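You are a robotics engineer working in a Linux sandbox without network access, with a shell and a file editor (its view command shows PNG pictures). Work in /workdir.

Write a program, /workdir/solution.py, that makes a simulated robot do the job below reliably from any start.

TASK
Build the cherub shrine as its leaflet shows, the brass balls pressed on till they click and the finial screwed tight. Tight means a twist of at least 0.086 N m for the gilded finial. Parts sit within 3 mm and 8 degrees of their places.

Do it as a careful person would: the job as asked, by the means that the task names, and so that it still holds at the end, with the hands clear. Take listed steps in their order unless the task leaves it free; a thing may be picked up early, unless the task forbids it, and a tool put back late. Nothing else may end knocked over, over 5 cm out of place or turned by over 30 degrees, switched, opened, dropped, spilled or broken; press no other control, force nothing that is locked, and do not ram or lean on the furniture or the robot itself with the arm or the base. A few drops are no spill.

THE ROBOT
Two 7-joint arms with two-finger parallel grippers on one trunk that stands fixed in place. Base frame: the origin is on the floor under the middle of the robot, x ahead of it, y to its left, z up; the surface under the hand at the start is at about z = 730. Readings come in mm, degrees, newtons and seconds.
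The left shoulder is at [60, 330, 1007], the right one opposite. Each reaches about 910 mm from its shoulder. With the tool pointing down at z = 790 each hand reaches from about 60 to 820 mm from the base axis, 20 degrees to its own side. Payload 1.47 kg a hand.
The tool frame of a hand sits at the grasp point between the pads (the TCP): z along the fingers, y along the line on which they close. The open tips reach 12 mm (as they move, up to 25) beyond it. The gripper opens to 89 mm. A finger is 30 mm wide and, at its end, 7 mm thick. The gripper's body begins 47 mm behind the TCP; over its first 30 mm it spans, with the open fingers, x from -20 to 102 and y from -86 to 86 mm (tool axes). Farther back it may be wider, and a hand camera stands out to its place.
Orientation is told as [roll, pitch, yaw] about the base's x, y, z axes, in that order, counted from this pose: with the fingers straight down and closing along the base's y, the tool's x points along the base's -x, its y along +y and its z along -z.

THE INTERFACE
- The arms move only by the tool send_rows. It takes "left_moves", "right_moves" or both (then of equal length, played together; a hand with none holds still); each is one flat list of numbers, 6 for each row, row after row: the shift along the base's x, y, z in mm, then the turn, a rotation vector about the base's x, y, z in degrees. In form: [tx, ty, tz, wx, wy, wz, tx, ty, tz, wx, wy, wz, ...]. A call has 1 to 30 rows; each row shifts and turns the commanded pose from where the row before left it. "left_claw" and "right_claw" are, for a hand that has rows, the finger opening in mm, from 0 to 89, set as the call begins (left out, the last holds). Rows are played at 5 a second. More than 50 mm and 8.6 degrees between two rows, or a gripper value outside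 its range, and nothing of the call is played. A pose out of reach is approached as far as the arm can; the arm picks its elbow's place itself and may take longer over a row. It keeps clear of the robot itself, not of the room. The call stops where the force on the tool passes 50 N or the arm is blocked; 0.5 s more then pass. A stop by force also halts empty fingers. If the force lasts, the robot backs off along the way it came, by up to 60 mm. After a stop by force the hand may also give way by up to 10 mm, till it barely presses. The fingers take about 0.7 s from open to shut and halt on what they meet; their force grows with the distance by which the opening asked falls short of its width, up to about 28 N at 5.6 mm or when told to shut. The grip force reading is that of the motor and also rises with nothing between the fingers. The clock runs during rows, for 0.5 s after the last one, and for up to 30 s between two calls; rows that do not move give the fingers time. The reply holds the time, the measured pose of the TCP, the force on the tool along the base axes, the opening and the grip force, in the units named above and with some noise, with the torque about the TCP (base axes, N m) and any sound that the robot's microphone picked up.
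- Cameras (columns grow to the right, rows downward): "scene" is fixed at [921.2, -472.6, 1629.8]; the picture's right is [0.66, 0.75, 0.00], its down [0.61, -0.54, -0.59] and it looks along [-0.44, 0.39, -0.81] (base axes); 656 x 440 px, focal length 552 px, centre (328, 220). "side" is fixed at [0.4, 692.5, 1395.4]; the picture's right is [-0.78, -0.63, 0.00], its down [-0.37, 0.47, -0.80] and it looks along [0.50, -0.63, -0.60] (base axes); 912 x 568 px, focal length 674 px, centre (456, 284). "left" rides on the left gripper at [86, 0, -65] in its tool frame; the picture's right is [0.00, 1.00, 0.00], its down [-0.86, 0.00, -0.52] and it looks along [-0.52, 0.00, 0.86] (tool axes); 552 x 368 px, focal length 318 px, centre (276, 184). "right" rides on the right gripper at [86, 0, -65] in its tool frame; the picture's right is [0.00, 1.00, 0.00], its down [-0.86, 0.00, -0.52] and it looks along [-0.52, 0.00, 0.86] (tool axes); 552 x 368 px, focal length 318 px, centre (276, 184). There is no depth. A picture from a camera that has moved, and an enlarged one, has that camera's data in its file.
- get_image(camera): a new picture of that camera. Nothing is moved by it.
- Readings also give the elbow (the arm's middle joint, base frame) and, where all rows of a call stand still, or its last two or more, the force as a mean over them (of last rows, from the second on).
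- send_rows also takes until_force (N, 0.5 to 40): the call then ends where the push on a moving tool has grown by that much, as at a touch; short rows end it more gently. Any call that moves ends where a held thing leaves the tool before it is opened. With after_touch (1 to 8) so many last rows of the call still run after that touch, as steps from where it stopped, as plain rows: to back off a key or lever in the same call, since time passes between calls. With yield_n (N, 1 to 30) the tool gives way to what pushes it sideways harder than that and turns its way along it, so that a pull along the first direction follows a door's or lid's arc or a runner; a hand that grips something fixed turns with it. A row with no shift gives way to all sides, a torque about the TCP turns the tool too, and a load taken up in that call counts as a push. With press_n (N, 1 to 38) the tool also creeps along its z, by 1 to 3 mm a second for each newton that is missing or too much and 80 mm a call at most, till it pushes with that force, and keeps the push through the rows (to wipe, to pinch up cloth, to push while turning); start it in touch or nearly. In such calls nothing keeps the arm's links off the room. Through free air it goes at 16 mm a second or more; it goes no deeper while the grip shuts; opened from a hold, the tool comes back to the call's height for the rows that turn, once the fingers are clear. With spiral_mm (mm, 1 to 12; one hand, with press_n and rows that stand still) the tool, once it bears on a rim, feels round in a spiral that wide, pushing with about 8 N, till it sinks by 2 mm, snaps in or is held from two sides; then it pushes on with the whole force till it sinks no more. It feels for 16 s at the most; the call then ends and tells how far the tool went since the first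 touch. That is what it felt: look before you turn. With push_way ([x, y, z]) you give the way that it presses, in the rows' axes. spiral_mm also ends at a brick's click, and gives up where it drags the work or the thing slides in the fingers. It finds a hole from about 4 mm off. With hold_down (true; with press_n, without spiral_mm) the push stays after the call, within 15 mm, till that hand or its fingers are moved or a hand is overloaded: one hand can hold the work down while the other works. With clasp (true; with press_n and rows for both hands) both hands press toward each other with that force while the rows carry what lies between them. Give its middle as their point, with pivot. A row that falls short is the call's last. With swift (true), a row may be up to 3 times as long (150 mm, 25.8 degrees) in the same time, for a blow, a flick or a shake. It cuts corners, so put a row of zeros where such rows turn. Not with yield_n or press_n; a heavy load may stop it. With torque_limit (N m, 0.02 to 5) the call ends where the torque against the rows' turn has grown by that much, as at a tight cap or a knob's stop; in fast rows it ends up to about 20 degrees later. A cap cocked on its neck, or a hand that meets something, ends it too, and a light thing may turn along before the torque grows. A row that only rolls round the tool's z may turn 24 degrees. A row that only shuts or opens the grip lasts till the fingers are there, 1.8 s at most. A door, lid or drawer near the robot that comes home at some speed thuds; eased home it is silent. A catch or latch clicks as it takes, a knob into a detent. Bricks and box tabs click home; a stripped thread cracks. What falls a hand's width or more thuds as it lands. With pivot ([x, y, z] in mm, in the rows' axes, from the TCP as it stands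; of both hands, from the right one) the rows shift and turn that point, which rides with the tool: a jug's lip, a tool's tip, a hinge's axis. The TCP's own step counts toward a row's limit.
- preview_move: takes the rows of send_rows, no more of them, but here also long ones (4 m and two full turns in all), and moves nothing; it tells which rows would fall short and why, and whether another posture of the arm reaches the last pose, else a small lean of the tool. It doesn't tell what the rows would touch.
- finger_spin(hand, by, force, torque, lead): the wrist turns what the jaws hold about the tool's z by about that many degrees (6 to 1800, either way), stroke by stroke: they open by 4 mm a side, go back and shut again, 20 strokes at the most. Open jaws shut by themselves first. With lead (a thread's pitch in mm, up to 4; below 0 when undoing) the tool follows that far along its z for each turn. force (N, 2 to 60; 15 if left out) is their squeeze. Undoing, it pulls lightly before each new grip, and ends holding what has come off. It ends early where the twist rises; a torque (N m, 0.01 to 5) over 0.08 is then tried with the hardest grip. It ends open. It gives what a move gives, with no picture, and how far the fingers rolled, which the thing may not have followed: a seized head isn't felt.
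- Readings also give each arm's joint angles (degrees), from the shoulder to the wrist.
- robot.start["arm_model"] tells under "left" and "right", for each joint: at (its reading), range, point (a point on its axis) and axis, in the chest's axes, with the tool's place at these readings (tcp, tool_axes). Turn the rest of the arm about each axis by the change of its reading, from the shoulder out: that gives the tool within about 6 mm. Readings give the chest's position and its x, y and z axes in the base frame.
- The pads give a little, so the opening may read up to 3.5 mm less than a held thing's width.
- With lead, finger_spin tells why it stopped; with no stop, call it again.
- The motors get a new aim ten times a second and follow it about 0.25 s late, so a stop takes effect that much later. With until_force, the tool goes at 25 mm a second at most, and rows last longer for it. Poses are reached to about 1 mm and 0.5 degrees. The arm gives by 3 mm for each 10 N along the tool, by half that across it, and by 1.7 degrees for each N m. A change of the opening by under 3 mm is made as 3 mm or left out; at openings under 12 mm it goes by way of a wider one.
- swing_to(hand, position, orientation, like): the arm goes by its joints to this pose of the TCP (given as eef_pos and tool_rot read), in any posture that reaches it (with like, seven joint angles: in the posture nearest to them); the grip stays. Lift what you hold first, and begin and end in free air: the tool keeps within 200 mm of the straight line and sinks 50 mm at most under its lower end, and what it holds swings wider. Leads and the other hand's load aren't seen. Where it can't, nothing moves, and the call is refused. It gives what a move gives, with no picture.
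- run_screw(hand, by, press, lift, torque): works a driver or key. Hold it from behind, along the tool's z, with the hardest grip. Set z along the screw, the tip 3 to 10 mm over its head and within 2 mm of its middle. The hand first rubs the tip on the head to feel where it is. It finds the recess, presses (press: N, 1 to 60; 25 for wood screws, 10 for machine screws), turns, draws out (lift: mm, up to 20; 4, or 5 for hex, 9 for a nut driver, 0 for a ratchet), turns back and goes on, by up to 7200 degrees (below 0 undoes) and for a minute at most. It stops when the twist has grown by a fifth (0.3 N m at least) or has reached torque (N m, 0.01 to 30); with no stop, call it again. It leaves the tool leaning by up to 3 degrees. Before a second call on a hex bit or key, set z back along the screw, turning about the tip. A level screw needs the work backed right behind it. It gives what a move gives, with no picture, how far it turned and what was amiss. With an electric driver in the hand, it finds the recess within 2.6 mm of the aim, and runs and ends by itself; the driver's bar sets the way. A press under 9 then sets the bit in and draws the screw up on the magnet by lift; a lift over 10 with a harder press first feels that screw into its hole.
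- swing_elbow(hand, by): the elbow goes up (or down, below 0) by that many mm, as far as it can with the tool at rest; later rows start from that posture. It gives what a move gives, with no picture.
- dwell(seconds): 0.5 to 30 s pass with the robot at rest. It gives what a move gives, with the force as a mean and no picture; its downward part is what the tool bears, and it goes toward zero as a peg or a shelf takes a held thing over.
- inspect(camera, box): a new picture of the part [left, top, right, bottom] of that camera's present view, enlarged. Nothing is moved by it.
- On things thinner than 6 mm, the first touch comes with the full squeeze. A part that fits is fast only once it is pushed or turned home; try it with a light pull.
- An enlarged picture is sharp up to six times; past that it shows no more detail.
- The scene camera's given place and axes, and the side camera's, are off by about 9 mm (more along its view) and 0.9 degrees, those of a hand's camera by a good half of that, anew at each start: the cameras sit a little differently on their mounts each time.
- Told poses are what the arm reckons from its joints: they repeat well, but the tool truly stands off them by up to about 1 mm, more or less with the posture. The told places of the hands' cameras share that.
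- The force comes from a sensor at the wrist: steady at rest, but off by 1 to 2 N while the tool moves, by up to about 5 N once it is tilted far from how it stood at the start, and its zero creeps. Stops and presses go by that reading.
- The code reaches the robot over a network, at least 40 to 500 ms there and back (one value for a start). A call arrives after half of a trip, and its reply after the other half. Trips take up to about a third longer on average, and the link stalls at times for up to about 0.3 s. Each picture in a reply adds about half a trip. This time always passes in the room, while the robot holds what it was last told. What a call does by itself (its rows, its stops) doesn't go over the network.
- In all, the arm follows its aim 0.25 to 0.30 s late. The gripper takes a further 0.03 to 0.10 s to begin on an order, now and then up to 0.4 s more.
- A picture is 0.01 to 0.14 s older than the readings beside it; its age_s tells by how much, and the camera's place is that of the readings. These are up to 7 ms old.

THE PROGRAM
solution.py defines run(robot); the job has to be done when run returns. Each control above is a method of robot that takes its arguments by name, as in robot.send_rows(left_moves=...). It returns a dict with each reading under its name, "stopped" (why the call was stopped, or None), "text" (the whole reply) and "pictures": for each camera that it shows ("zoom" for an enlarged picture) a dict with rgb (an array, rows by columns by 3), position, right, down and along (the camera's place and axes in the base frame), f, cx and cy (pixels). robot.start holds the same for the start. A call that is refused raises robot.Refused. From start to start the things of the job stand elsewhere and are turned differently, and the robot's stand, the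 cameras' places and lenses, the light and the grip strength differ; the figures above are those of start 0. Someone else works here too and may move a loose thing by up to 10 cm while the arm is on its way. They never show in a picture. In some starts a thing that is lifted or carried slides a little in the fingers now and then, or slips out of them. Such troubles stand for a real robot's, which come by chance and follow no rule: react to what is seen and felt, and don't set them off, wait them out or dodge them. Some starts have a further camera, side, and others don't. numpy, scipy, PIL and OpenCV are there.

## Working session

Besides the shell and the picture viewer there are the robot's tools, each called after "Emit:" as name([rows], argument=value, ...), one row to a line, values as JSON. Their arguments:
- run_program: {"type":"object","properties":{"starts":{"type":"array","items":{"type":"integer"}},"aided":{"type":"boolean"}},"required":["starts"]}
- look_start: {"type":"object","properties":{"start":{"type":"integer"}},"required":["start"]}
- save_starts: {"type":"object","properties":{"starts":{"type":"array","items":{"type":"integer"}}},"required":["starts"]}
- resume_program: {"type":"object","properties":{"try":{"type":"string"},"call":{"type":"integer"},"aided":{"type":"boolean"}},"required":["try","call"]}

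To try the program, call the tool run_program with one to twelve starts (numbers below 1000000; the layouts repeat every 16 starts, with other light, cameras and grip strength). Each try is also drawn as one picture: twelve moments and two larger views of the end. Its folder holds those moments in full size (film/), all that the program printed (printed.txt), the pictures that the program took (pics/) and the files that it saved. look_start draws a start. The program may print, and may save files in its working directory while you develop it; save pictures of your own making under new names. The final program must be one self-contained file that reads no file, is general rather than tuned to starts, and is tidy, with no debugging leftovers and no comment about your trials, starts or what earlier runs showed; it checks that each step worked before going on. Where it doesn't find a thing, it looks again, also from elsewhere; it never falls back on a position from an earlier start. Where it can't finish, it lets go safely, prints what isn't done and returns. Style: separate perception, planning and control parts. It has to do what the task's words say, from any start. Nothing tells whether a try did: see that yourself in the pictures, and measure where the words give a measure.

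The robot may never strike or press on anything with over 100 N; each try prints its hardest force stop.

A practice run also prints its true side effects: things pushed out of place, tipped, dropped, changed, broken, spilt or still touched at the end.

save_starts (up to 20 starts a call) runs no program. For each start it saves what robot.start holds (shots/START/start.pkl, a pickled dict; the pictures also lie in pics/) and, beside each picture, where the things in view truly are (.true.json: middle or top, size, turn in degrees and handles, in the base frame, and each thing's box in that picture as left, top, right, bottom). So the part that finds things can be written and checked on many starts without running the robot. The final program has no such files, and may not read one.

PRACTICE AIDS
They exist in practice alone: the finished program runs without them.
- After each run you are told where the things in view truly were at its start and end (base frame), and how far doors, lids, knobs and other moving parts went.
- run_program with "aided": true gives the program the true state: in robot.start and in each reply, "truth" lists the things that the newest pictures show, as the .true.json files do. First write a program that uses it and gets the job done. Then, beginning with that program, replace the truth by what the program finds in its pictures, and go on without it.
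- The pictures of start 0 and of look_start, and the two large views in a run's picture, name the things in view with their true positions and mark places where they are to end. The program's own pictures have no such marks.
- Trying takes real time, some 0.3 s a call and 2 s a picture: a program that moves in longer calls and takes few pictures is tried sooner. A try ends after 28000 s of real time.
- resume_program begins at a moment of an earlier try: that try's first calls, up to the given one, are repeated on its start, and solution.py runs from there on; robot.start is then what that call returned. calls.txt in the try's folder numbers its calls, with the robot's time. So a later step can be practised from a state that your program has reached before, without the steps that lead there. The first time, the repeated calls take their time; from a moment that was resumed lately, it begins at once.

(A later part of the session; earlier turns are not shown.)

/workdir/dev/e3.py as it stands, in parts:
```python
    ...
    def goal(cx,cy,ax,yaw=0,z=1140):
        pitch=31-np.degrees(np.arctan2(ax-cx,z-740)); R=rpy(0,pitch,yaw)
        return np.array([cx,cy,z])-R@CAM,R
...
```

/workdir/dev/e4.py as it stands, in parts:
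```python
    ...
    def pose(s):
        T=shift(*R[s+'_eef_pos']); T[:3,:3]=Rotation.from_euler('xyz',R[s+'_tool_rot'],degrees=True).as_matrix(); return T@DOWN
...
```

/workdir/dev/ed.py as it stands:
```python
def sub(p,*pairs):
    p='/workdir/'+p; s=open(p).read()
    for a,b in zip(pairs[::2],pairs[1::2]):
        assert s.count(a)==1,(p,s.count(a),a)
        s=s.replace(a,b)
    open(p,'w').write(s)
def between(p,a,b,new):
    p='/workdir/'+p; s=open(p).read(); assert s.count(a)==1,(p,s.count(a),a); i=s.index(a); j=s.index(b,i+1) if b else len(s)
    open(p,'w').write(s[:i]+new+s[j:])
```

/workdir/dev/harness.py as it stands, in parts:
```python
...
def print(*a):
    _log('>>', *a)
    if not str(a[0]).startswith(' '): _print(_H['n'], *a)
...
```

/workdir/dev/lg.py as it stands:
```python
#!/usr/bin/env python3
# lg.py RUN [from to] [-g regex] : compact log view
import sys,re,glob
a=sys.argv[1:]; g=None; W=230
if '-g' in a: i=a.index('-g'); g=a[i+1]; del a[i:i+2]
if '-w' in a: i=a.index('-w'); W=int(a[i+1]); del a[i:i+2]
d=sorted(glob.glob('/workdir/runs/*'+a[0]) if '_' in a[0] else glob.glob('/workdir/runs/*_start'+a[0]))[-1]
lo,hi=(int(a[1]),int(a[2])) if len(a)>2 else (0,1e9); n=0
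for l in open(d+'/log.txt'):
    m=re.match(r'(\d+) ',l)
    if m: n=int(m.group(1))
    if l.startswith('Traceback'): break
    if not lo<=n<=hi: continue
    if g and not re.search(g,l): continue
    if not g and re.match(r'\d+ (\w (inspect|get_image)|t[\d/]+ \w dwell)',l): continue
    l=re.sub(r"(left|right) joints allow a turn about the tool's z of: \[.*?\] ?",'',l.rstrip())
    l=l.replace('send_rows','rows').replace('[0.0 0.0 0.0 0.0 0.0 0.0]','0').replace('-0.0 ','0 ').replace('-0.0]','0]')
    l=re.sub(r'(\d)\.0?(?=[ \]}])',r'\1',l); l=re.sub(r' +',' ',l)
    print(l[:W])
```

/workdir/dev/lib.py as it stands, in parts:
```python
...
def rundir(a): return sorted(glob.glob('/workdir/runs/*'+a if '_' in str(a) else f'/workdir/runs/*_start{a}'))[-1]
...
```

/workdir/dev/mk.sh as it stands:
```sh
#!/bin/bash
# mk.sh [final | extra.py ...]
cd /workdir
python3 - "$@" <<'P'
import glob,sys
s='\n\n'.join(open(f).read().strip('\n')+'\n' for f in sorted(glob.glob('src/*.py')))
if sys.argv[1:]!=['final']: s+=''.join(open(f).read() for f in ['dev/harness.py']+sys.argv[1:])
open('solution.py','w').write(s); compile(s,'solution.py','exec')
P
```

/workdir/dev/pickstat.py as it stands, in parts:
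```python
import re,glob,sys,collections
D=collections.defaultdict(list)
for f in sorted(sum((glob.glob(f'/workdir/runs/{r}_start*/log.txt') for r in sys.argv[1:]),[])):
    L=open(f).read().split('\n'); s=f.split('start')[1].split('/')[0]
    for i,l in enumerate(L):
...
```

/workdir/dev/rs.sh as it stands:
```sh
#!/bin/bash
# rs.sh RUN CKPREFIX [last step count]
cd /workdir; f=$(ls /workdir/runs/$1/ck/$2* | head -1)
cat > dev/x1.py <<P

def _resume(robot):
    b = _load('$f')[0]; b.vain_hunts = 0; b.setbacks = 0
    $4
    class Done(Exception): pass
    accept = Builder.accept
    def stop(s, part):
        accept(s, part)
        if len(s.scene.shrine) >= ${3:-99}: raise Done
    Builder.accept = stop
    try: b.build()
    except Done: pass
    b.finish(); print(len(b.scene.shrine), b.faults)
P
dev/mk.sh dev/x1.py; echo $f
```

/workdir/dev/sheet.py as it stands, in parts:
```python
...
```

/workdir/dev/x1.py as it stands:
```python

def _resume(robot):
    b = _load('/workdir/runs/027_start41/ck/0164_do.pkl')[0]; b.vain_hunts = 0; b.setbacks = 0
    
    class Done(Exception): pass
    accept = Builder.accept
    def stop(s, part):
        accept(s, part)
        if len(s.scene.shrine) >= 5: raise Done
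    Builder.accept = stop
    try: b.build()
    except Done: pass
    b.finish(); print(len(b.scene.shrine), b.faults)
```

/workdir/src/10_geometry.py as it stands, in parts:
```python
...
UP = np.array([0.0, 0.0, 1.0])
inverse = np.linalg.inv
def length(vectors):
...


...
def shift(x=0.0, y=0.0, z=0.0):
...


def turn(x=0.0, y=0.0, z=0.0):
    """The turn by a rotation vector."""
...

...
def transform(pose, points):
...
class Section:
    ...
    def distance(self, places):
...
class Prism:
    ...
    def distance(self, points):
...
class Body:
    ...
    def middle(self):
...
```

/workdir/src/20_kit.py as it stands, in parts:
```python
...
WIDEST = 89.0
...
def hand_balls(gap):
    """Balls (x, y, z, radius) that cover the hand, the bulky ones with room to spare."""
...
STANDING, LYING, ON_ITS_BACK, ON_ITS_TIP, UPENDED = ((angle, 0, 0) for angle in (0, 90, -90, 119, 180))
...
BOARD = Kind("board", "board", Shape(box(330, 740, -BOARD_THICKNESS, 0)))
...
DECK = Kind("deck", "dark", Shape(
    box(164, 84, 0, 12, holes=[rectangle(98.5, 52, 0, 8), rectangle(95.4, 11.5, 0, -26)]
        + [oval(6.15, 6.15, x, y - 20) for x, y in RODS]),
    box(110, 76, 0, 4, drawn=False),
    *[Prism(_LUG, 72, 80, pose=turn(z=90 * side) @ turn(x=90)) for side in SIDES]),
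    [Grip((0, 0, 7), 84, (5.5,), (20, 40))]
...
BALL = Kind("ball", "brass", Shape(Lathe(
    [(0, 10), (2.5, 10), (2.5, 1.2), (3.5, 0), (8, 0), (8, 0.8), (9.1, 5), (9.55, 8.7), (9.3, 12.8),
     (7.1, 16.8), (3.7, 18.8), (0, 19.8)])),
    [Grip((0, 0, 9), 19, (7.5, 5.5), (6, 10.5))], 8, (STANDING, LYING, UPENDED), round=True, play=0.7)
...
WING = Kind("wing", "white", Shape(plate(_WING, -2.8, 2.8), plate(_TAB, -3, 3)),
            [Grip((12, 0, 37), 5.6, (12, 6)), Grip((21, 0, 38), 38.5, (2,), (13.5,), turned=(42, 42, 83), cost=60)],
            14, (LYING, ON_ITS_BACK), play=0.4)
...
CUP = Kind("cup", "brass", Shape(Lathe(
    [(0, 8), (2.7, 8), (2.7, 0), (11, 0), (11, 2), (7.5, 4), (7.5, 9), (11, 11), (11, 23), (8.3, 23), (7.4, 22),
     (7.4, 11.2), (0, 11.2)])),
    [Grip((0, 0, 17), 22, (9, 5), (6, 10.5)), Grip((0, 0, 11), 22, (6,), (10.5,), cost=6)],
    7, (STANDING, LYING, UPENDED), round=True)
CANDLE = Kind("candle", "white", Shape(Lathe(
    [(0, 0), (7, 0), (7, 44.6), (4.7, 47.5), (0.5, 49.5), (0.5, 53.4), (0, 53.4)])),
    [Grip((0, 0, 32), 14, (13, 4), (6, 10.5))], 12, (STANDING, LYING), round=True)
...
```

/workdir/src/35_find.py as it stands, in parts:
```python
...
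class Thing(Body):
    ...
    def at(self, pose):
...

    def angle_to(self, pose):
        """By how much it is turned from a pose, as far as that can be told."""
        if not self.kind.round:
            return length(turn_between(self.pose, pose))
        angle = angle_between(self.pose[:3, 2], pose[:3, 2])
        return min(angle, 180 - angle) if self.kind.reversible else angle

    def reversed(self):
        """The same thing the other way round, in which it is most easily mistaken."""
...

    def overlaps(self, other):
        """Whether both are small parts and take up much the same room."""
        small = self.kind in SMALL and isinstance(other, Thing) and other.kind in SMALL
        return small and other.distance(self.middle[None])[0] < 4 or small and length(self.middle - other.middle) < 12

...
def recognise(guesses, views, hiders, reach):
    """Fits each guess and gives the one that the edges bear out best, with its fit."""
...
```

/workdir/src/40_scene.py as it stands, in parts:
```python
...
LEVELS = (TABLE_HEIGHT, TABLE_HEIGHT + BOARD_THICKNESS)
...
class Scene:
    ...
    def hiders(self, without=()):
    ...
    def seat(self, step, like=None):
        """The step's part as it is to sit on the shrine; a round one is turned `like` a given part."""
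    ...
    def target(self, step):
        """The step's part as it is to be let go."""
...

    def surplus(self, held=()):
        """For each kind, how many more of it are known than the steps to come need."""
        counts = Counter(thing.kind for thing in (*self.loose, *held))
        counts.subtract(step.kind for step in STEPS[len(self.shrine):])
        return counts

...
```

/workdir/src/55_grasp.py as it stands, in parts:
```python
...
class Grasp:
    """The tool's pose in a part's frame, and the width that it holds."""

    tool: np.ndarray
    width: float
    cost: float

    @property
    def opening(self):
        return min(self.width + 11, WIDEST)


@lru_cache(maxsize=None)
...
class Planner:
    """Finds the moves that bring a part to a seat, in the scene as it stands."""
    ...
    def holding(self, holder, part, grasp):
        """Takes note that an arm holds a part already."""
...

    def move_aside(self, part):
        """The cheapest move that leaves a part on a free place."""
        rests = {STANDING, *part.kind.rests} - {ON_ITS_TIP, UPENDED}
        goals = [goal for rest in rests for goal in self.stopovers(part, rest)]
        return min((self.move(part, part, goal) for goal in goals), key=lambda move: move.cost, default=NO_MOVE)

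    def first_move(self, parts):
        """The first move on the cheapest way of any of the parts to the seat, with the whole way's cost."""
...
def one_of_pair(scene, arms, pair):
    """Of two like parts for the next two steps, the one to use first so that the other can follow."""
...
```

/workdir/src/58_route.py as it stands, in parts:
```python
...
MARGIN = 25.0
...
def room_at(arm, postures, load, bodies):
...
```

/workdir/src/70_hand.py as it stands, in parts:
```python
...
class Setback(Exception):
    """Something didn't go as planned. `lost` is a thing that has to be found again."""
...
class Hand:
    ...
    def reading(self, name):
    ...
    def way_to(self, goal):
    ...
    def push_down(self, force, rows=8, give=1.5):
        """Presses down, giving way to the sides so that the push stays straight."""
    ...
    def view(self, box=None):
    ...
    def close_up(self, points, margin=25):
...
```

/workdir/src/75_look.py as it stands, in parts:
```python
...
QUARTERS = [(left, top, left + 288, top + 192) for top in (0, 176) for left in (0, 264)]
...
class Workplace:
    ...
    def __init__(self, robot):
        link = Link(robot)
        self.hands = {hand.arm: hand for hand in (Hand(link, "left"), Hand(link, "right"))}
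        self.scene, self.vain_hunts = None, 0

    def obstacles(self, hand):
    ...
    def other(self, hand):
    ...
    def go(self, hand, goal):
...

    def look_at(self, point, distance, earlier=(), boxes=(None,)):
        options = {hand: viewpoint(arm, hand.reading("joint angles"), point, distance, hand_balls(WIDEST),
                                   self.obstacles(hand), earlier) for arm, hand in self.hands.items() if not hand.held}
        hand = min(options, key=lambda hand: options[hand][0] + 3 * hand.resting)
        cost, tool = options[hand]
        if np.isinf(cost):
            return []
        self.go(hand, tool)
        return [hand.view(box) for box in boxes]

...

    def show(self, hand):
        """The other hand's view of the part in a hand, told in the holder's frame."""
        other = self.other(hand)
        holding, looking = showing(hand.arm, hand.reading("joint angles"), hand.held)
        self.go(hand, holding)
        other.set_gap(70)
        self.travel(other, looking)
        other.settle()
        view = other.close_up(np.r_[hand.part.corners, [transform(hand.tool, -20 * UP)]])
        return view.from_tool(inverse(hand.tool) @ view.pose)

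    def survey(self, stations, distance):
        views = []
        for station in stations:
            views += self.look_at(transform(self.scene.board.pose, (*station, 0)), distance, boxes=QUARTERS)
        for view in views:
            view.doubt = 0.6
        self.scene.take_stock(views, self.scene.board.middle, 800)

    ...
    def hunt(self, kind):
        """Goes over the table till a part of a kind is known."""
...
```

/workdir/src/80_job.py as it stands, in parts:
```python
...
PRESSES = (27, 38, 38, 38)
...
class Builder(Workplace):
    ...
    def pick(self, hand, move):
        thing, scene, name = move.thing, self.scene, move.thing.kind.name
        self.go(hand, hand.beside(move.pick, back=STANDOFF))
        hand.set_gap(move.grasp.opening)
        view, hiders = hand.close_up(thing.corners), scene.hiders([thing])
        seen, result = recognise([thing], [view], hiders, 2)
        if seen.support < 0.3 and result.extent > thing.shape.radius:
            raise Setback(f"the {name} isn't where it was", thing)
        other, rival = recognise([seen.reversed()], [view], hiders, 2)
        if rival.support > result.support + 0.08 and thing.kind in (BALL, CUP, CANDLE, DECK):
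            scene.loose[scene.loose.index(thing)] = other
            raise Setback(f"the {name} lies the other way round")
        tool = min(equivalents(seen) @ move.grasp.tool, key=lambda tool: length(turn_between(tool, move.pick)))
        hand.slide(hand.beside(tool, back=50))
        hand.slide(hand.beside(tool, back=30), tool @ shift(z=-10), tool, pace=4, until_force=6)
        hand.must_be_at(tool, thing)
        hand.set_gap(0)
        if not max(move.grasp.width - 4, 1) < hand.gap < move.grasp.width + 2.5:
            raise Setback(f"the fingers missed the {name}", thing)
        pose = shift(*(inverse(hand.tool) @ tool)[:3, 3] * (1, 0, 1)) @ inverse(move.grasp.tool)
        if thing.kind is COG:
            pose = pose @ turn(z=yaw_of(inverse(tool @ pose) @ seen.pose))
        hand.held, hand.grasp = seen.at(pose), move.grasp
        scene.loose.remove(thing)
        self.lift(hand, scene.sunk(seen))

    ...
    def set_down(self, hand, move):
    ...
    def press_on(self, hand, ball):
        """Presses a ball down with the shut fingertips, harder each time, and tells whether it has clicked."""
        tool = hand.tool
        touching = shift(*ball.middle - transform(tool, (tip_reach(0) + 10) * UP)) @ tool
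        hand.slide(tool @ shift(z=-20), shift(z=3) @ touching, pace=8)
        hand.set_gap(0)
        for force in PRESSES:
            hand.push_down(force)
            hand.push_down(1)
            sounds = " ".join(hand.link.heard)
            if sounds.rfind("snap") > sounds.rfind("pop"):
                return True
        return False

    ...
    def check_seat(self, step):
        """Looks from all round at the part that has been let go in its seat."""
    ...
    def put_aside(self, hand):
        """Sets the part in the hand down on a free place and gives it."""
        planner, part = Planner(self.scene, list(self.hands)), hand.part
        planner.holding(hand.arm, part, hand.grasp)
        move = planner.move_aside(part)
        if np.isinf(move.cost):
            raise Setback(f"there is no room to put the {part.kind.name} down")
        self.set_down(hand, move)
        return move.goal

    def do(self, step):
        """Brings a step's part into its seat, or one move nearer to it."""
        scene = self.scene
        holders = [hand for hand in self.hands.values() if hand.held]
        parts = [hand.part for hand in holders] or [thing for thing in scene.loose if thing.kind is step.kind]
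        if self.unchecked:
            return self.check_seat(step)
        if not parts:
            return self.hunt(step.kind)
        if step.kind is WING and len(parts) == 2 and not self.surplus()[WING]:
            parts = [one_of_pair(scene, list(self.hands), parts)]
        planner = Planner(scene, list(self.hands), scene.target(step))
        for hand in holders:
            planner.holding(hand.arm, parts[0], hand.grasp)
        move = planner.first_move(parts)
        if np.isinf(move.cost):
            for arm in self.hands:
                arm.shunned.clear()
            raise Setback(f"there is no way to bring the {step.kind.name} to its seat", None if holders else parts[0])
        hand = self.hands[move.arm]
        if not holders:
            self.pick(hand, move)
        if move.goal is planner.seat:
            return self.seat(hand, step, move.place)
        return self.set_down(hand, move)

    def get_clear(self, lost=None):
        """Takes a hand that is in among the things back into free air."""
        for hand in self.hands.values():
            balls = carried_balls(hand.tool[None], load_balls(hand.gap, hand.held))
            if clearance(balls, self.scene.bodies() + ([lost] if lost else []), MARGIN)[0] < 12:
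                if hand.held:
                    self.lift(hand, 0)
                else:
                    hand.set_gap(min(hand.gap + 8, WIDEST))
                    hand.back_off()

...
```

View /tmp/s.png

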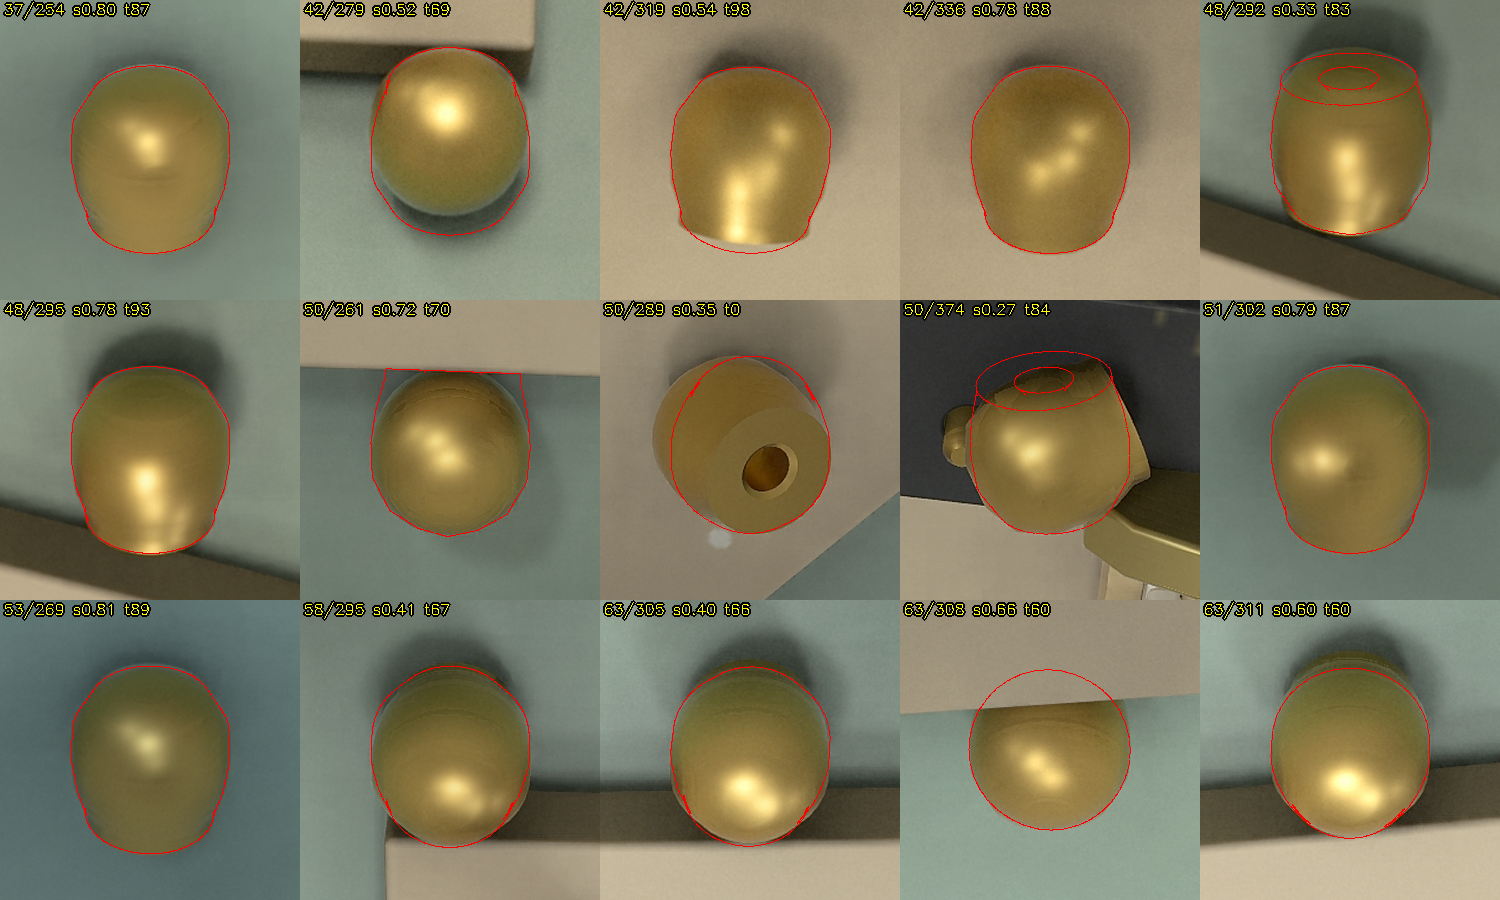

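```bash
cd /workdir; cat src/58_route.py
```

```text
# ---------------------------------------------------------------------------
# Planning: ways through free air, and places to look from
# ---------------------------------------------------------------------------

MARGIN = 25.0


def load_balls(gap, held):
    """Balls that cover the hand and the part in it, in the tool's frame."""
    if held is None:
        return hand_balls(round(gap))
    axes = [np.linspace(low, high, int((high - low) / 30) + 2) for low, high in zip(held.shape.low, held.shape.high)]
    points = transform(held.pose, np.stack(np.meshgrid(*axes), -1).reshape(-1, 3))
    return np.r_[hand_balls(round(gap)), np.c_[points, np.ones(len(points))]]


def room_at(arm, postures, load, bodies):
    balls = np.concatenate([carried_balls(arm.tools(postures), load), arm.balls(postures)], 1)
    return clearance(balls, bodies, MARGIN)


def swing_is_clear(arm, start, end, load, bodies, margin):
    """Whether the joints can go straight from one posture to another; near its ends the way may be tight."""
    postures = np.linspace(start, end, int(abs(end - start) @ (5, 5, 3, 4, 2, 2, 1) / 6) + 3)
    places, room = arm.tools(postures)[:, :3, 3], room_at(arm, postures, load, bodies)
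    needed = np.min([room[index] + 0.2 * length(places - places[index]) for index in (0, -1)], axis=0).clip(max=margin)
    bulge = length(places - np.linspace(places[0], places[-1], len(places))).max()
    sag = places[[0, -1], 2].min() - places[:, 2].min()
    return bulge < 170 and sag < 35 and (room > needed - 0.15 * abs(needed) - 1).all()


def route(arm, start, goal, load, bodies, margin=MARGIN):
    """The poses through which an arm can swing from a posture to a goal, or None."""
    here = arm.tools(start[None])[0]
    halfway = arm.tools((start + arm.postures(goal[None])[0]) / 2)[0]
    poses = [here, goal]
    for pose, up, inward in itertools.product((here, goal, halfway), (0, 40, 90, 160, 250), (-90, 0, 70, 160)):
        poses.append(shift(*up * UP + inward * unit((arm.shoulder - pose[:3, 3]) * (1, 1, 0))) @ pose)
    poses += [shift(*transform(turn(z=bearing), (80, 0, 30))) @ pose
              for pose in (here, goal) for bearing in range(0, 360, 45)]
    poses += [pose @ shift(z=-back) for pose in (here, goal) for back in (60, 130)]
    poses = np.array(poses + [arm.rest])
    postures, spare = arm.postures(poses)
    postures[0] = start
    usable = (spare > 3) & (room_at(arm, postures, load, bodies) >= margin) | (np.arange(len(poses)) < 2)
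    poses, postures = poses[usable], postures[usable]
    places = poses[:, :3, 3]
    times = 1.3 + abs(postures[:, None] - postures).max(-1) / 55 + length(places[:, None] - places) / 200
    checked = set()
    while True:
        totals, next_of = csgraph.dijkstra(times, indices=1, return_predecessors=True)
        if np.isinf(totals[0]):
            return route(arm, start, goal, load, bodies, 0.45 * margin) if margin > 10 else None
        stops = [0]
        while stops[-1] != 1:
            stops.append(next_of[stops[-1]])
        for leg in zip(stops, stops[1:]):
            if leg not in checked and not swing_is_clear(arm, *postures[list(leg)], load, bodies, margin):
                times[leg] = times[leg[::-1]] = np.inf
                break
            checked.add(leg)
        else:
            return poses[stops[1:]]


def viewpoint(arm, start, point, distance, load, bodies, earlier=()):
    """The cost and the tool's pose of the best look down at a point, from elsewhere than the earlier eyes."""
    slants = [(0, 0)] + list(itertools.product((15, 30, 45), range(0, 360, 45)))
    cameras = np.array([shift(*point) @ turn(z=bearing) @ turn(y=slant) @ turn(z=roll - bearing) @ DOWN @ shift(z=-distance)
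                        for slant, bearing in slants for roll in range(0, 360, 30)])
    tools, eyes = cameras @ inverse(CAMERA), cameras[:, :3, 3]
    postures, spare = arm.postures(tools)
    costs = strain(spare) + 0.2 * angle_between(eyes - point, UP) + abs(postures - start).max(1) / 55
    for eye in earlier:
        costs += 0.6 * np.maximum(30 - angle_between(eyes - point, eye - point), 0)
    sights = np.linspace(point + 40 * unit(eyes - point), eyes, 12, axis=1)
    costs += 15 - clearance(np.dstack([sights, np.zeros(sights.shape[:2])]), bodies, 15)
    costs[room_at(arm, postures, load, bodies) < MARGIN] = np.inf
    return costs.min(), tools[costs.argmin()]


def vantages(arm, above, load, bodies):
    """Poses beside the one above a seat, in free air, the nearest first."""
    ahead = turn(z=yaw_of(above))
    offsets = sorted(itertools.product(range(-135, 136, 45), range(-135, 136, 45), (0, 40, 100)), key=length)
    tools = np.array([shift(*transform(ahead, offset)) @ above for offset in offsets])
    postures, spare = arm.postures(tools)
    usable = (spare > 3) & (abs(postures - postures[0]).max(1) < 60) & (room_at(arm, postures, load, bodies) > 15)
    usable[0] = True
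    return tools[usable]


def showing(arm, start, held):
    """The poses in which one hand holds a part up, leaning as it does, and the other one sees it from the side."""
    here = arm.tools(start[None])[0]
    here[:3, 3] = 420, 150 * arm.outward, 1130
    tools = np.array([turned(here, (0, 0, yaw - yaw_of(here @ turn(z=90)))) for yaw in (-90, 90)])
    postures, spare = arm.postures(tools)
    tool = tools[(strain(spare) + abs(postures - start).max(1) / 55).argmin()]
    sight = shift(*transform(tool, held.middle)) @ turn(z=90 * arm.outward) @ DOWN @ turn(y=-55)
    return tool, sight @ shift(z=-330) @ turn(z=90) @ inverse(CAMERA)
```

```bash
cd /workdir/dev; cat > /tmp/e.py <<'E'
from ed import *
sub('../src/35_find.py','''    def overlaps(self, other):''','''    def look_alikes(self):
        """The same thing in all the poses that are hard to tell from each other."""
        if self.kind is not BALL:
            return [self, self.reversed()]
        turns = [(0, 0), *itertools.product(range(0, 360, 30), range(60, 180, 30)), (0, 180)]
        return [self.at(shift(*self.middle) @ turn(z=yaw) @ turn(x=tilt) @ shift(*-self.shape.middle))
                for yaw, tilt in turns]

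    def overlaps(self, other):''')
sub('../src/58_route.py','''def viewpoint(arm, start, point, distance, load, bodies, earlier=()):
    """The cost and the tool's pose of the best look down at a point, from elsewhere than the earlier eyes."""''',
'''def viewpoint(arm, start, point, distance, bodies, earlier, apart):
    """The cost and the tool's pose of the best look down at a point, by an angle `apart` from earlier eyes."""''',
'np.maximum(30 - angle_between','np.maximum(apart - angle_between',
'''costs[room_at(arm, postures, load, bodies) < MARGIN] = np.inf
    return costs.min()''','''costs[room_at(arm, postures, hand_balls(WIDEST), bodies) < MARGIN] = np.inf
    return costs.min()''')
between('../src/75_look.py','    def look_at(','    def show(','''    def look_at(self, point, distance, earlier=(), apart=0):
        """Points a free hand's camera at a point and gives that hand, or None."""
        options = {hand: viewpoint(arm, hand.reading("joint angles"), point, distance, self.obstacles(hand),
                                   earlier, apart) for arm, hand in self.hands.items() if not hand.held}
        hand = min(options, key=lambda hand: options[hand][0] + 3 * hand.resting)
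        cost, tool = options[hand]
        if np.isinf(cost):
            return None
        self.go(hand, tool)
        return hand

    def look_round(self, point, distance, detail=None):
        """Views of a point from three sides. Those of a `detail` are enlarged and further apart."""
        views = []
        for _ in range(3):
            if hand := self.look_at(point, distance, [view.eye for view in views], 60 if detail else 30):
                views.append(hand.close_up(detail.corners) if detail else hand.view())
        return views

    def study(self, thing):
        """Makes sure which way round a loose part lies."""
        scene = self.scene
        views = self.look_round(thing.middle, 150 + 1.5 * thing.shape.radius, thing)
        seen, _ = recognise(thing.look_alikes(), views, scene.hiders([thing]), 3)
        if views and seen.support < 0.3:
            raise Setback(f"the {thing.kind.name} isn't where it was", thing)
        scene.loose[scene.loose.index(thing)] = seen
        self.studied.add(seen)

''')
sub('../src/75_look.py','''            views += self.look_at(transform(self.scene.board.pose, (*station, 0)), distance, boxes=QUARTERS)
''','''            if hand := self.look_at(transform(self.scene.board.pose, (*station, 0)), distance):
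                views += map(hand.view, QUARTERS)
''','''        self.scene, self.vain_hunts = None, 0
''','''        self.scene, self.vain_hunts, self.studied = None, 0, set()
''')
sub('../src/80_job.py','''        other, rival = recognise([seen.reversed()], [view], hiders, 2)
        if rival.support > result.support + 0.08 and thing.kind in (BALL, CUP, CANDLE, DECK):
            scene.loose[scene.loose.index(thing)] = other
            raise Setback(f"the {name} lies the other way round")
''','''        if thing.kind in (BALL, CUP, CANDLE, DECK) and thing not in self.studied:
            rival, _ = recognise([seen.reversed()], [view], hiders, 2)
            if seen.support < max(rival.support - 0.08, 0.5 * (thing.kind is BALL)):
                self.study(thing)
                raise Setback(f"the {name} needed a closer look")
''','''            return self.hunt(step.kind)
''','''            return self.hunt(step.kind)
        for part in parts:
            if part.kind is BALL and part.pose[2, 2] < 0.9 and not holders and part not in self.studied:
                return self.study(part)
''')
E
python3 - < /tmp/e.py; cat ed.py; grep -n "def show" -B3 ../src/75_look.py; python3 pickstat.py 027 037 | tail -30; sed -i 's/b.vain_hunts = 0;/b.vain_hunts = 0; b.studied = set();/' rs.sh
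```

```text
def sub(p,*pairs):
    p='/workdir/'+p; s=open(p).read()
    for a,b in zip(pairs[::2],pairs[1::2]):
        assert s.count(a)==1,(p,s.count(a),a)
        s=s.replace(a,b)
    open(p,'w').write(s)
def between(p,a,b,new):
    p='/workdir/'+p; s=open(p).read(); assert s.count(a)==1,(p,s.count(a),a); i=s.index(a); j=s.index(b,i+1) if b else len(s)
    open(p,'w').write(s[:i]+new+s[j:])
85-            views += self.look_at(point, distance, [view.eye for view in views])
86-        return views
87-
88:    def show(self, hand):
('ball', 'lying') 14 median 0.66 low: 0.27/0.27!50 0.33/0.81!48 0.40/0.52!63 0.41/0.32!58 0.52/0.56 0.54/0.28!42 0.60/0.48!63 | gaps [-0.3, -0.3, -0.1, 0.1]
('ball', 'up') 86 median 0.75 low: 0.00/0.00!41 0.07/0.07!42 0.09/0.09!50 0.26/0.26!42 0.35/0.17 0.42/0.21 0.56/0.29 | gaps [-19.0, -19.0, -0.1, 1.9]
('candle', 'lying') 2 median 0.79 low: 0.76/0.60 0.79/0.62 | gaps [-0.4, -0.3, -0.4, -0.3]
('candle', 'up') 24 median 0.66 low: 0.46/0.30 0.53/0.29 0.57/0.34 0.58/0.31 0.59/0.42 0.59/0.28 0.60/0.29 | gaps [-0.4, -0.4, 0.0, 0.0]
('cherub panel', 'up') 16 median 0.63 low: 0.49/0.16 0.50/0.24 0.53/0.22 0.54/0.17 0.58/0.25 0.59/0.23 0.61/0.20 | gaps [-0.7, -0.7, -0.5, -0.5]
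('cog', 'up') 12 median 0.66 low: 0.62/0.24 0.62/0.20 0.63/0.20 0.63/0.23 0.64/0.21 0.65/0.27 0.66/0.24 | gaps [-0.5, -0.4, 0.1, 0.1]
('cup', 'lying') 3 median 0.69 low: 0.67/0.42 0.69/0.79!46 0.79/0.44!40 | gaps [-0.9, -0.4, -0.9, -0.4]
('cup', 'up') 25 median 0.76 low: 0.67/0.39 0.74/0.48 0.74/0.34 0.74/0.46 0.74/0.51 0.74/0.45!53 0.74/0.47 | gaps [-22.0, -0.6, 0.0, 0.1]
('deck', 'up') 22 median 0.78 low: 0.69/0.46 0.73/0.54 0.73/0.53 0.74/0.54 0.75/0.54 0.75/0.54 0.76/0.57 | gaps [-59.6, -0.1, 0.2, 0.2]
('finial', 'lying') 14 median 0.47 low: 0.37/0.05 0.39/0.13 0.41/0.09 0.44/0.06 0.44/0.04 0.46/0.15 0.46/0.11 | gaps [-0.4, -0.4, 0.1, 0.4]
('finial', 'up') 12 median 0.54 low: 0.47/0.14 0.49/0.15 0.52/0.17 0.52/0.14 0.53/0.15 0.53/0.16 0.54/0.12 | gaps [-0.1, 0.0, 0.4, 0.4]
('leg', 'lying') 24 median 0.69 low: 0.62/0.67!41 0.62/0.60 0.63/0.67 0.64/0.65 0.65/0.68 0.65/0.65 0.65/0.69 | gaps [-0.7, -0.7, -0.1, -0.1]
('leg', 'up') 77 median 0.71 low: 0.02/0.02!63 0.58/0.64 0.60/0.56 0.60/0.58 0.62/0.62 0.63/0.68 0.63/0.70 | gaps [-21.0, -21.0, -0.1, -0.1]
('medallion', 'up') 12 median 0.67 low: 0.59/0.63 0.64/0.61 0.64/0.64 0.64/0.63 0.65/0.66 0.65/0.63 0.67/0.65 | gaps [-0.6, -0.5, -0.1, 0.2]
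('timer case', 'lying') 12 median 0.54 low: 0.07/0.07!42 0.08/0.08!42 0.11/0.11!42 0.17/0.17!42 0.24/0.24!42 0.26/0.26!42 0.54/0.09 | gaps [-0.5, -0.5, -0.4, -0.4]
('timer case', 'up') 18 median 0.66 low: 0.58/0.24 0.59/0.24 0.61/0.26 0.63/0.28!42 0.63/0.26 0.63/0.25 0.65/0.27 | gaps [-0.5, -0.5, -0.1, 0.0]
('wing', 'up') 26 median 0.65 low: 0.44/0.30 0.45/0.30 0.49/0.39 0.49/0.33 0.53/0.26 0.55/0.38 0.56/0.34 | gaps [0.3, 0.3, 0.5, 0.5]Traceback (most recent call last):
  File "<stdin>", line 2, in <module>
  File "/workdir/dev/ed.py", line 2, in sub
    p='/workdir/'+p; s=open(p).read()
                       ~~~~^^^
FileNotFoundError: [Errno 2] No such file or directory: '/workdir/../src/35_find.py'
```

```bash
cd /workdir; for r in 037_start63 037_start50 037_start58 037_start48 027_start42 037_start53; do echo $r; grep -E "^CK .* do ball|^MOVE.*ball" runs/$r/log.txt | cut -c1-110 | head -12; done
```

```text
037_start63
CK 228 do ball
MOVE left ball [469, -180, 751] up1.0 s0.82 -> [ 559. -110.  814.] cost 0.0 w 19 lean 0.0 0.0
CK 252 do ball
MOVE right ball [574, -285, 751] up1.0 s0.83 -> [ 418. -111.  814.] cost 0.0 w 19 lean 0.0 0.0
CK 276 do ball
MOVE right ball [705, -281, 751] up1.0 s0.73 -> [557. -50. 814.] cost 0.9 w 19 lean 0.0 0.0
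CK 301 do ball
MOVE right ball [403, -431, 740] up0.4 s0.69 -> [470. 154. 752.] cost 38.1 w 19 lean 2.0 44.0
CK 305 do ball
MOVE right ball [403, -430, 740] up0.5 s0.52 -> [470. 154. 752.] cost 48.7 w 19 lean 28.0 6.0
CK 308 do ball
MOVE right ball [402, -430, 740] up0.5 s0.84 -> [470. 154. 752.] cost 37.1 w 19 lean 6.0 53.0
037_start50
CK 178 do ball
MOVE left ball [355, -207, 751] up1.0 s0.76 -> [524. -29. 813.] cost 0.0 w 19 lean 0.0 0.0
CK 203 do ball
MOVE left ball [335, -164, 751] up1.0 s0.81 -> [ 524. -169.  813.] cost 0.0 w 19 lean 0.0 0.0
CK 228 do ball
MOVE right ball [361, -442, 751] up1.0 s0.83 -> [462. -30. 813.] cost 0.8 w 19 lean 0.0 0.0
CK 256 do ball
MOVE right ball [523, -480, 739] up0.3 s0.65 -> [320. 116. 751.] cost 38.1 w 19 lean 3.0 44.0
CK 274 do ball
MOVE right ball [320, 116, 751] up1.0 s0.65 -> [ 464. -168.  813.] cost 0.0 w 19 lean 0.0 0.0
CK 286 do ball
MOVE right ball [298, 105, 752] up1.0 s0.68 -> [ 464. -168.  813.] cost 0.0 w 19 lean 0.0 0.0
037_start58
CK 198 do ball
MOVE left ball [349, -151, 751] up1.0 s0.83 -> [526.  74. 814.] cost 0.0 w 19 lean 0.0 0.0
CK 222 do ball
MOVE left ball [365, -195, 752] up1.0 s0.78 -> [530. -66. 814.] cost 0.0 w 19 lean 0.0 0.0
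CK 247 do ball
MOVE left ball [343, -12, 751] up1.0 s0.86 -> [466.  72. 814.] cost 0.0 w 19 lean 0.0 0.0
CK 271 do ball
MOVE right ball [645, -379, 739] up1.0 s0.65 -> [470. -68. 814.] cost 7.8 w 19 lean 7.0 7.0
CK 291 do ball
MOVE right ball [643, -379, 739] up0.2 s0.55 -> [407. 240. 751.] cost 40.9 w 19 lean 3.0 51.0
CK 305 do ball
CK 327 do ball
037_start48
CK 194 do ball
MOVE left ball [338, -278, 751] up1.0 s0.83 -> [492.  27. 814.] cost 0.0 w 19 lean 0.0 0.0
CK 213 do ball
MOVE right ball [534, -455, 739] up1.0 s0.79 -> [492.  27. 814.] cost 0.0 w 19 lean 0.0 0.0
CK 239 do ball
MOVE right ball [340, -331, 751] up1.0 s0.85 -> [616. -37. 814.] cost 2.4 w 19 lean 0.0 0.0
CK 262 do ball
MOVE right ball [507, -242, 751] up1.0 s0.78 -> [465. -27. 814.] cost 3.2 w 19 lean 7.0 7.0
CK 288 do ball
MOVE right ball [435, -436, 739] up0.0 s0.57 -> [406. 180. 751.] cost 68.6 w 19 lean 1.0 0.0
CK 292 do ball
MOVE right ball [435, -439, 740] up-0.0 s0.81 -> [406. 180. 751.] cost 38.4 w 19 lean 8.0 59.0
027_start42
CK 182 do ball
MOVE left ball [348, -153, 752] up1.0 s0.82 -> [525.  74. 814.] cost 0.0 w 19 lean 0.0 0.0
CK 206 do ball
MOVE left ball [363, -197, 752] up1.0 s0.80 -> [529. -67. 814.] cost 0.0 w 19 lean 0.0 0.0
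CK 231 do ball
MOVE left ball [341, -14, 752] up1.0 s0.83 -> [464.  71. 814.] cost 0.0 w 19 lean 0.0 0.0
CK 249 do ball
MOVE left ball [365, 66, 751] up1.0 s0.90 -> [464.  71. 814.] cost 0.0 w 19 lean 0.0 0.0
CK 275 do ball
MOVE right ball [644, -382, 739] up0.3 s0.63 -> [407. 239. 751.] cost 38.1 w 19 lean 49.0 2.0
CK 292 do ball
MOVE right ball [407, 239, 751] up1.0 s0.63 -> [469. -68. 814.] cost 0.0 w 19 lean 0.0 0.0
037_start53
CK 188 do ball
MOVE right ball [622, -354, 739] up1.0 s0.78 -> [545.  88. 813.] cost 0.0 w 19 lean 0.0 0.0
CK 214 do ball
MOVE right ball [542, -362, 739] up1.0 s0.75 -> [683.  66. 813.] cost 6.9 w 19 lean 7.0 7.0
CK 239 do ball
MOVE right ball [625, -170, 751] up1.0 s0.82 -> [535.  30. 813.] cost 0.0 w 19 lean 0.0 0.0
CK 265 do ball
MOVE right ball [516, -364, 739] up0.1 s0.78 -> [490. 254. 751.] cost 38.3 w 19 lean 4.0 59.0
CK 291 do ball
MOVE left ball [490, 254, 751] up1.0 s0.78 -> [673.   6. 813.] cost 0.2 w 19 lean 0.0 0.0
```

```bash
cd /workdir/dev; grep -c look_alikes ../src/35_find.py; sed -i "s#'\.\./src/#'src/#g" /tmp/e.py; grep -q look_alikes ../src/35_find.py || python3 - < /tmp/e.py; grep -n "studied" ../src/*.py | cut -c1-150; grep studied rs.sh
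```

```text
0
../src/75_look.py:19:        self.scene, self.vain_hunts, self.studied = None, 0, set()
../src/75_look.py:98:        self.studied.add(seen)
../src/80_job.py:32:        if thing.kind in (BALL, CUP, CANDLE, DECK) and thing not in self.studied:
../src/80_job.py:250:            if part.kind is BALL and part.pose[2, 2] < 0.9 and not holders and part not in self.studied:
    b = _load('$f')[0]; b.vain_hunts = 0; b.studied = set(); b.setbacks = 0
```

```bash
cd /workdir/dev; cat > /tmp/x.py <<'E'
from lib import *
for s in range(16,32):
    sc=ld(f'sc{s}.pkl'); sc=sc[0] if isinstance(sc,tuple) else sc
    for t in sc.loose:
        d=-sc.table.distance(t.middle[None]-170*UP)[0]
        if t.kind.round and abs(t.pose[2,2])<.9 and d<110: print(s%16,desc(t),round(d))
E
python3 - < /tmp/x.py; python3 lg.py 037_start63 -g "thud|^MOVE|>> Step" -w 150 | head -8;  python3 lg.py 027_start47 -g "thud|^MOVE|>> Step" -w 150 | head -4
```

```text
0 finial [336, 57, 755] up-0.1 s0.40 62
0 leg [288, 326, 740] up-0.0 s0.42 11
2 leg [310, 305, 740] up0.0 s0.51 82
3 finial [414, 98, 755] up0.0 s0.45 86
3 leg [399, 468, 740] up0.0 s0.53 71
3 leg [346, 111, 741] up-0.1 s0.44 18
3 candle [1155, 519, 737] up-0.0 s0.46 -6
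4 leg [657, 394, 740] up-0.0 s0.47 101
4 leg [443, 238, 740] up0.0 s0.45 15
6 leg [559, 357, 740] up0.0 s0.52 90
6 finial [345, 158, 755] up-0.0 s0.43 65
7 finial [231, -14, 739] up-0.5 s0.49 3
7 leg [496, 349, 740] up-0.0 s0.48 96
8 finial [277, 236, 755] up-0.0 s0.43 56
8 cup [336, -301, 741] up0.1 s0.39 108
9 finial [231, 165, 739] up-0.5 s0.49 4
11 leg [239, 390, 740] up-0.0 s0.42 13
11 finial [284, 125, 755] up-0.1 s0.50 57
11 leg [238, 340, 741] up0.0 s0.46 11
11 leg [243, 248, 741] up0.0 s0.48 16
12 leg [287, 210, 741] up0.0 s0.47 8
13 ball [354, -281, 751] up0.1 s0.48 76
13 finial [349, 134, 756] up-0.0 s0.49 70
13 leg [299, 238, 741] up-0.0 s0.40 20
14 finial [327, -161, 755] up0.0 s0.40 49
15 leg [550, 364, 740] up0.0 s0.49 82
15 finial [380, 296, 755] up0.0 s0.53 54
15 leg [343, 77, 741] up-0.0 s0.52 17
15 leg [333, 127, 741] up-0.0 s0.48 7
15 candle [849, 450, 737] up-0.0 s0.34 -4
MOVE left leg [435, 236, 757] up1 s0.58 -> [ 558 -111 777] cost 0 w 21 lean 0 0.0
69 t79/170 l dwell -> [435.8 236.3 841.8] [0 0 120] F[-0.1 -0.1 -0.1] g14.9 heard: thud
70 t80/171 l rows {moves: 2x0 claw: 32} -> [435.8 236.3 841.9] [0 0 120] F[-0.1 0 -0.1] g32 heard: thud
>> Step 1: the leg isn't where it was.
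MOVE left leg [421, 171, 757] up1 s0.58 -> [ 558 -111 777] cost 0 w 21 lean 0 0.0
MOVE left leg [552, 364, 740] up0.1 s0.39 -> [ 417 -110 777] cost 22 w 21 lean 64 22.0
MOVE right leg [335, 126, 740] up0 s0.43 -> [557 -51 777] cost 29.5 w 21 lean 60 30.0
MOVE right leg [345, 76, 740] up0 s0.46 -> [416 -50 777] cost 29.7 w 21 lean 60 30.0
MOVE left leg [435, 237, 757] up1 s0.63 -> [ 557 -109 777] cost 0 w 21 lean 0 0.0
75 t83/125 l rows {moves: 7x[0 0 44 0 0 0]} -> [435 236.7 817.1] [-0.3 -0.2 150.2] F[-0.1 -0.2 0.1] g20.8 heard: thud
>> Step 1: the leg slipped out of the fingers.
MOVE left leg [551, 365, 740] up0.1 s0.53 -> [ 557 -109 777] cost 21.7 w 21 lean 63 22.0
```

```bash
cd /workdir/dev; cat > /tmp/e.py <<'E'
from ed import *
sub('src/40_scene.py','''    def surplus(self, held=()):''','''    def at_the_brink(self):
        """The round parts that lie on the board where they might roll off it."""
        return [thing for thing in self.loose if thing.kind.round and not thing.upright
                and thing.middle[2] > LEVELS[1] + 5
                and (abs(transform(inverse(self.board.pose), thing.middle)) > BOARD.shape.high - 15)[:2].any()]

    def surplus(self, held=()):''')
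sub('src/35_find.py','''    def angle_to(self, pose):''','''    @property
    def upright(self):
        return self.pose[2, 2] > 0.9

    def angle_to(self, pose):''')
sub('src/55_grasp.py','''    def move_aside(self, part):
        """The cheapest move that leaves a part on a free place."""
        rests = {STANDING, *part.kind.rests} - {ON_ITS_TIP, UPENDED}
''','''    def move_aside(self, part, rests):
        """The cheapest move that leaves a part on a free place."""
''')
between('src/80_job.py','    def do(self, step):','    def get_clear(','''    def secure(self, part):
        """Stands a part up on a free place, and tells whether there was a way to."""
        move = Planner(self.scene, list(self.hands)).move_aside(part, [STANDING])
        if np.isfinite(move.cost):
            self.pick(self.hands[move.arm], move)
            self.set_down(self.hands[move.arm], move)
        return np.isfinite(move.cost)

    def advance(self, step, parts, holder=None):
        """Brings one of the parts into the step's seat, or one move nearer to it."""
        scene = self.scene
        if step.kind is WING and len(parts) == 2 and not self.surplus()[WING]:
            parts = [one_of_pair(scene, list(self.hands), parts)]
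        planner = Planner(scene, list(self.hands), scene.target(step))
        if holder:
            planner.holding(holder.arm, parts[0], holder.grasp)
        move = planner.first_move(parts)
        if np.isinf(move.cost):
            for arm in self.hands:
                arm.shunned.clear()
            raise Setback(f"there is no way to bring the {step.kind.name} to its seat", None if holder else parts[0])
        hand = self.hands[move.arm]
        if not holder:
            self.pick(hand, move)
        if move.goal is planner.seat:
            self.seat(hand, step, move.place)
        else:
            self.set_down(hand, move)

    def do(self, step):
        """Does what is next for a step."""
        if self.unchecked:
            return self.check_seat(step)
        for hand in self.hands.values():
            if hand.held:
                return self.advance(step, [hand.part], hand) if hand.held.kind is step.kind else self.put_aside(hand)
        for part in self.scene.loose:
            if part.kind is BALL and not part.upright and part not in self.studied:
                return self.study(part)
        if any(map(self.secure, self.scene.at_the_brink())):
            return None
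        parts = [thing for thing in self.scene.loose if thing.kind is step.kind]
        return self.advance(step, parts) if parts else self.hunt(step.kind)

''')
sub('src/80_job.py','''        move = planner.move_aside(part)
''','''        move = planner.move_aside(part, {STANDING, *part.kind.rests} - {ON_ITS_TIP, UPENDED})
''','''        for force in PRESSES:
            hand.push_down(force)
''','''        for force in PRESSES:
            if length(hand.way_to(touching)[:2]) > 6:
                break
            hand.push_down(force)
''','''< hand.gap < move.grasp.width + 2.5:''','''< hand.gap < move.grasp.width + (1.3 if thing.kind is BALL else 2.5):''')
E
python3 - < /tmp/e.py
cat > /tmp/x.py <<'E'
from lib import *
for r in ('037_start63','027_start47','037_start48','027_start40','037_start59','027_start46'):
    f=sorted(glob.glob(rundir(r)+'/ck/*_do.pkl'))[1]
    b=ld(f)[0]
    for p in b.scene.at_the_brink():
        t=time.time(); m=Planner(b.scene,list(b.hands)).move_aside(p,[STANDING]); print(r,desc(p),m.cost,m.goal.middle,time.time()-t)
E
python3 - < /tmp/x.py; python3 lg.py 037_start50 310 326 -w 210 | grep -v FIT
```

```text
037_start63 finial [382, 295, 755] up0.0 s0.43 12.795063459967022 [655.74  16.3  759.26] 2.3008315563201904
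027_start47 finial [382, 296, 755] up0.0 s0.47 12.794969048800365 [657.4   17.83 759.39] 1.993316650390625
037_start48 finial [336, 57, 755] up-0.0 s0.44 13.1934031525402 [ 443.27 -186.44  758.74] 2.2185676097869873
027_start40 finial [279, 236, 755] up-0.0 s0.52 13.336260702509126 [307.67 378.8  758.18] 2.5640509128570557
037_start59 finial [282, 126, 755] up-0.0 s0.45 13.161040801807815 [314.44  70.29 758.3 ] 2.695819139480591
027_start46 finial [326, -160, 755] up-0.0 s0.41 13.180770437384393 [ 365.33 -196.01  758.8 ] 2.6114933490753174
310 t487/702 r rows {press_n: 38 push_way: [0 0 -1] yield_n: 1.5 moves: 8x0} -> [468.2 -134.7 839.2] [-1.3 16.4 151.2] F[1.4 10.9 32.5] g0 T[-0.24 -0.54 0.16]
311 t488/706 r rows {press_n: 1 push_way: [0 0 -1] yield_n: 1.5 moves: 8x0} -> [461.8 -140.4 831.5] [-0.2 15.6 151.2] F[-1.9 -1.2 4.8] g0 T[0.03 0.01 0.04] stops so far: 1, the hardest at 70 N stopped in row 2 
312 t490/716 r rows {press_n: 38 push_way: [0 0 -1] yield_n: 1.5 moves: 8x0} -> [462.6 -140.5 830.9] [-0.3 14.3 151.2] F[-1.8 -3 38.3] g0 T[0.04 0.28 0.05] stops so far: 1, the hardest at 70 N
313 t493/728 r rows {press_n: 1 push_way: [0 0 -1] yield_n: 1.5 moves: 8x0} -> [458.3 -143.7 831.2] [1.2 13.6 151.6] F[-0.9 2 0.2] g0 T[0.02 0.01 0.02] stops so far: 1, the hardest at 70 N
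314 t495/739 r rows {press_n: 38 push_way: [0 0 -1] yield_n: 1.5 moves: 8x0} -> [459.1 -143.7 830.4] [0.3 12.4 151.7] F[-1.6 -2.2 37.9] g0 T[0.08 0.24 0.07] stops so far: 1, the hardest at 70 N
315 t497/751 r rows {press_n: 1 push_way: [0 0 -1] yield_n: 1.5 moves: 8x0} -> [454.2 -146.9 831] [1.4 11.5 152.2] F[0.6 2.3 1.7] g0 T[0.06 -0.08 0.02] stops so far: 1, the hardest at 70 N
316 t499/755 r rows {moves: 6x[-11.5 8 68.6 0 0 0]} -> [441.9 -139.2 900.1] [1.5 11.5 152.3] F[-0.4 0 -0.1] g0 stops so far: 1, the hardest at 70 N
CK 316 do ball
CK 316 check_seat ball
317 t501/756 r swing_to -> [429.2 -149.2 922.5] [-0.1 31 149.8] F[-0.6 -0.5 0] g0 stops so far: 1, the hardest at 70 N
320 t504/758 r swing_to -> [424.5 -113.9 907.5] [34.2 26.6 -162.9] F[-0.6 0.1 -0.4] g0 stops so far: 1, the hardest at 70 N
323 t507/760 r swing_to -> [488.3 -148.5 924.5] [14.7 4.4 154.6] F[-0.2 -0.3 -0.2] g0 stops so far: 1, the hardest at 70 N
>> Step 9: the ball isn't in its seat.
CK 325 recover
326 t510/763 r swing_to -> [454.3 -306.2 935.5] [0.3 -13.9 89.9] F[-0.3 0 -0.5] g0 stops so far: 1, the hardest at 70 N
```

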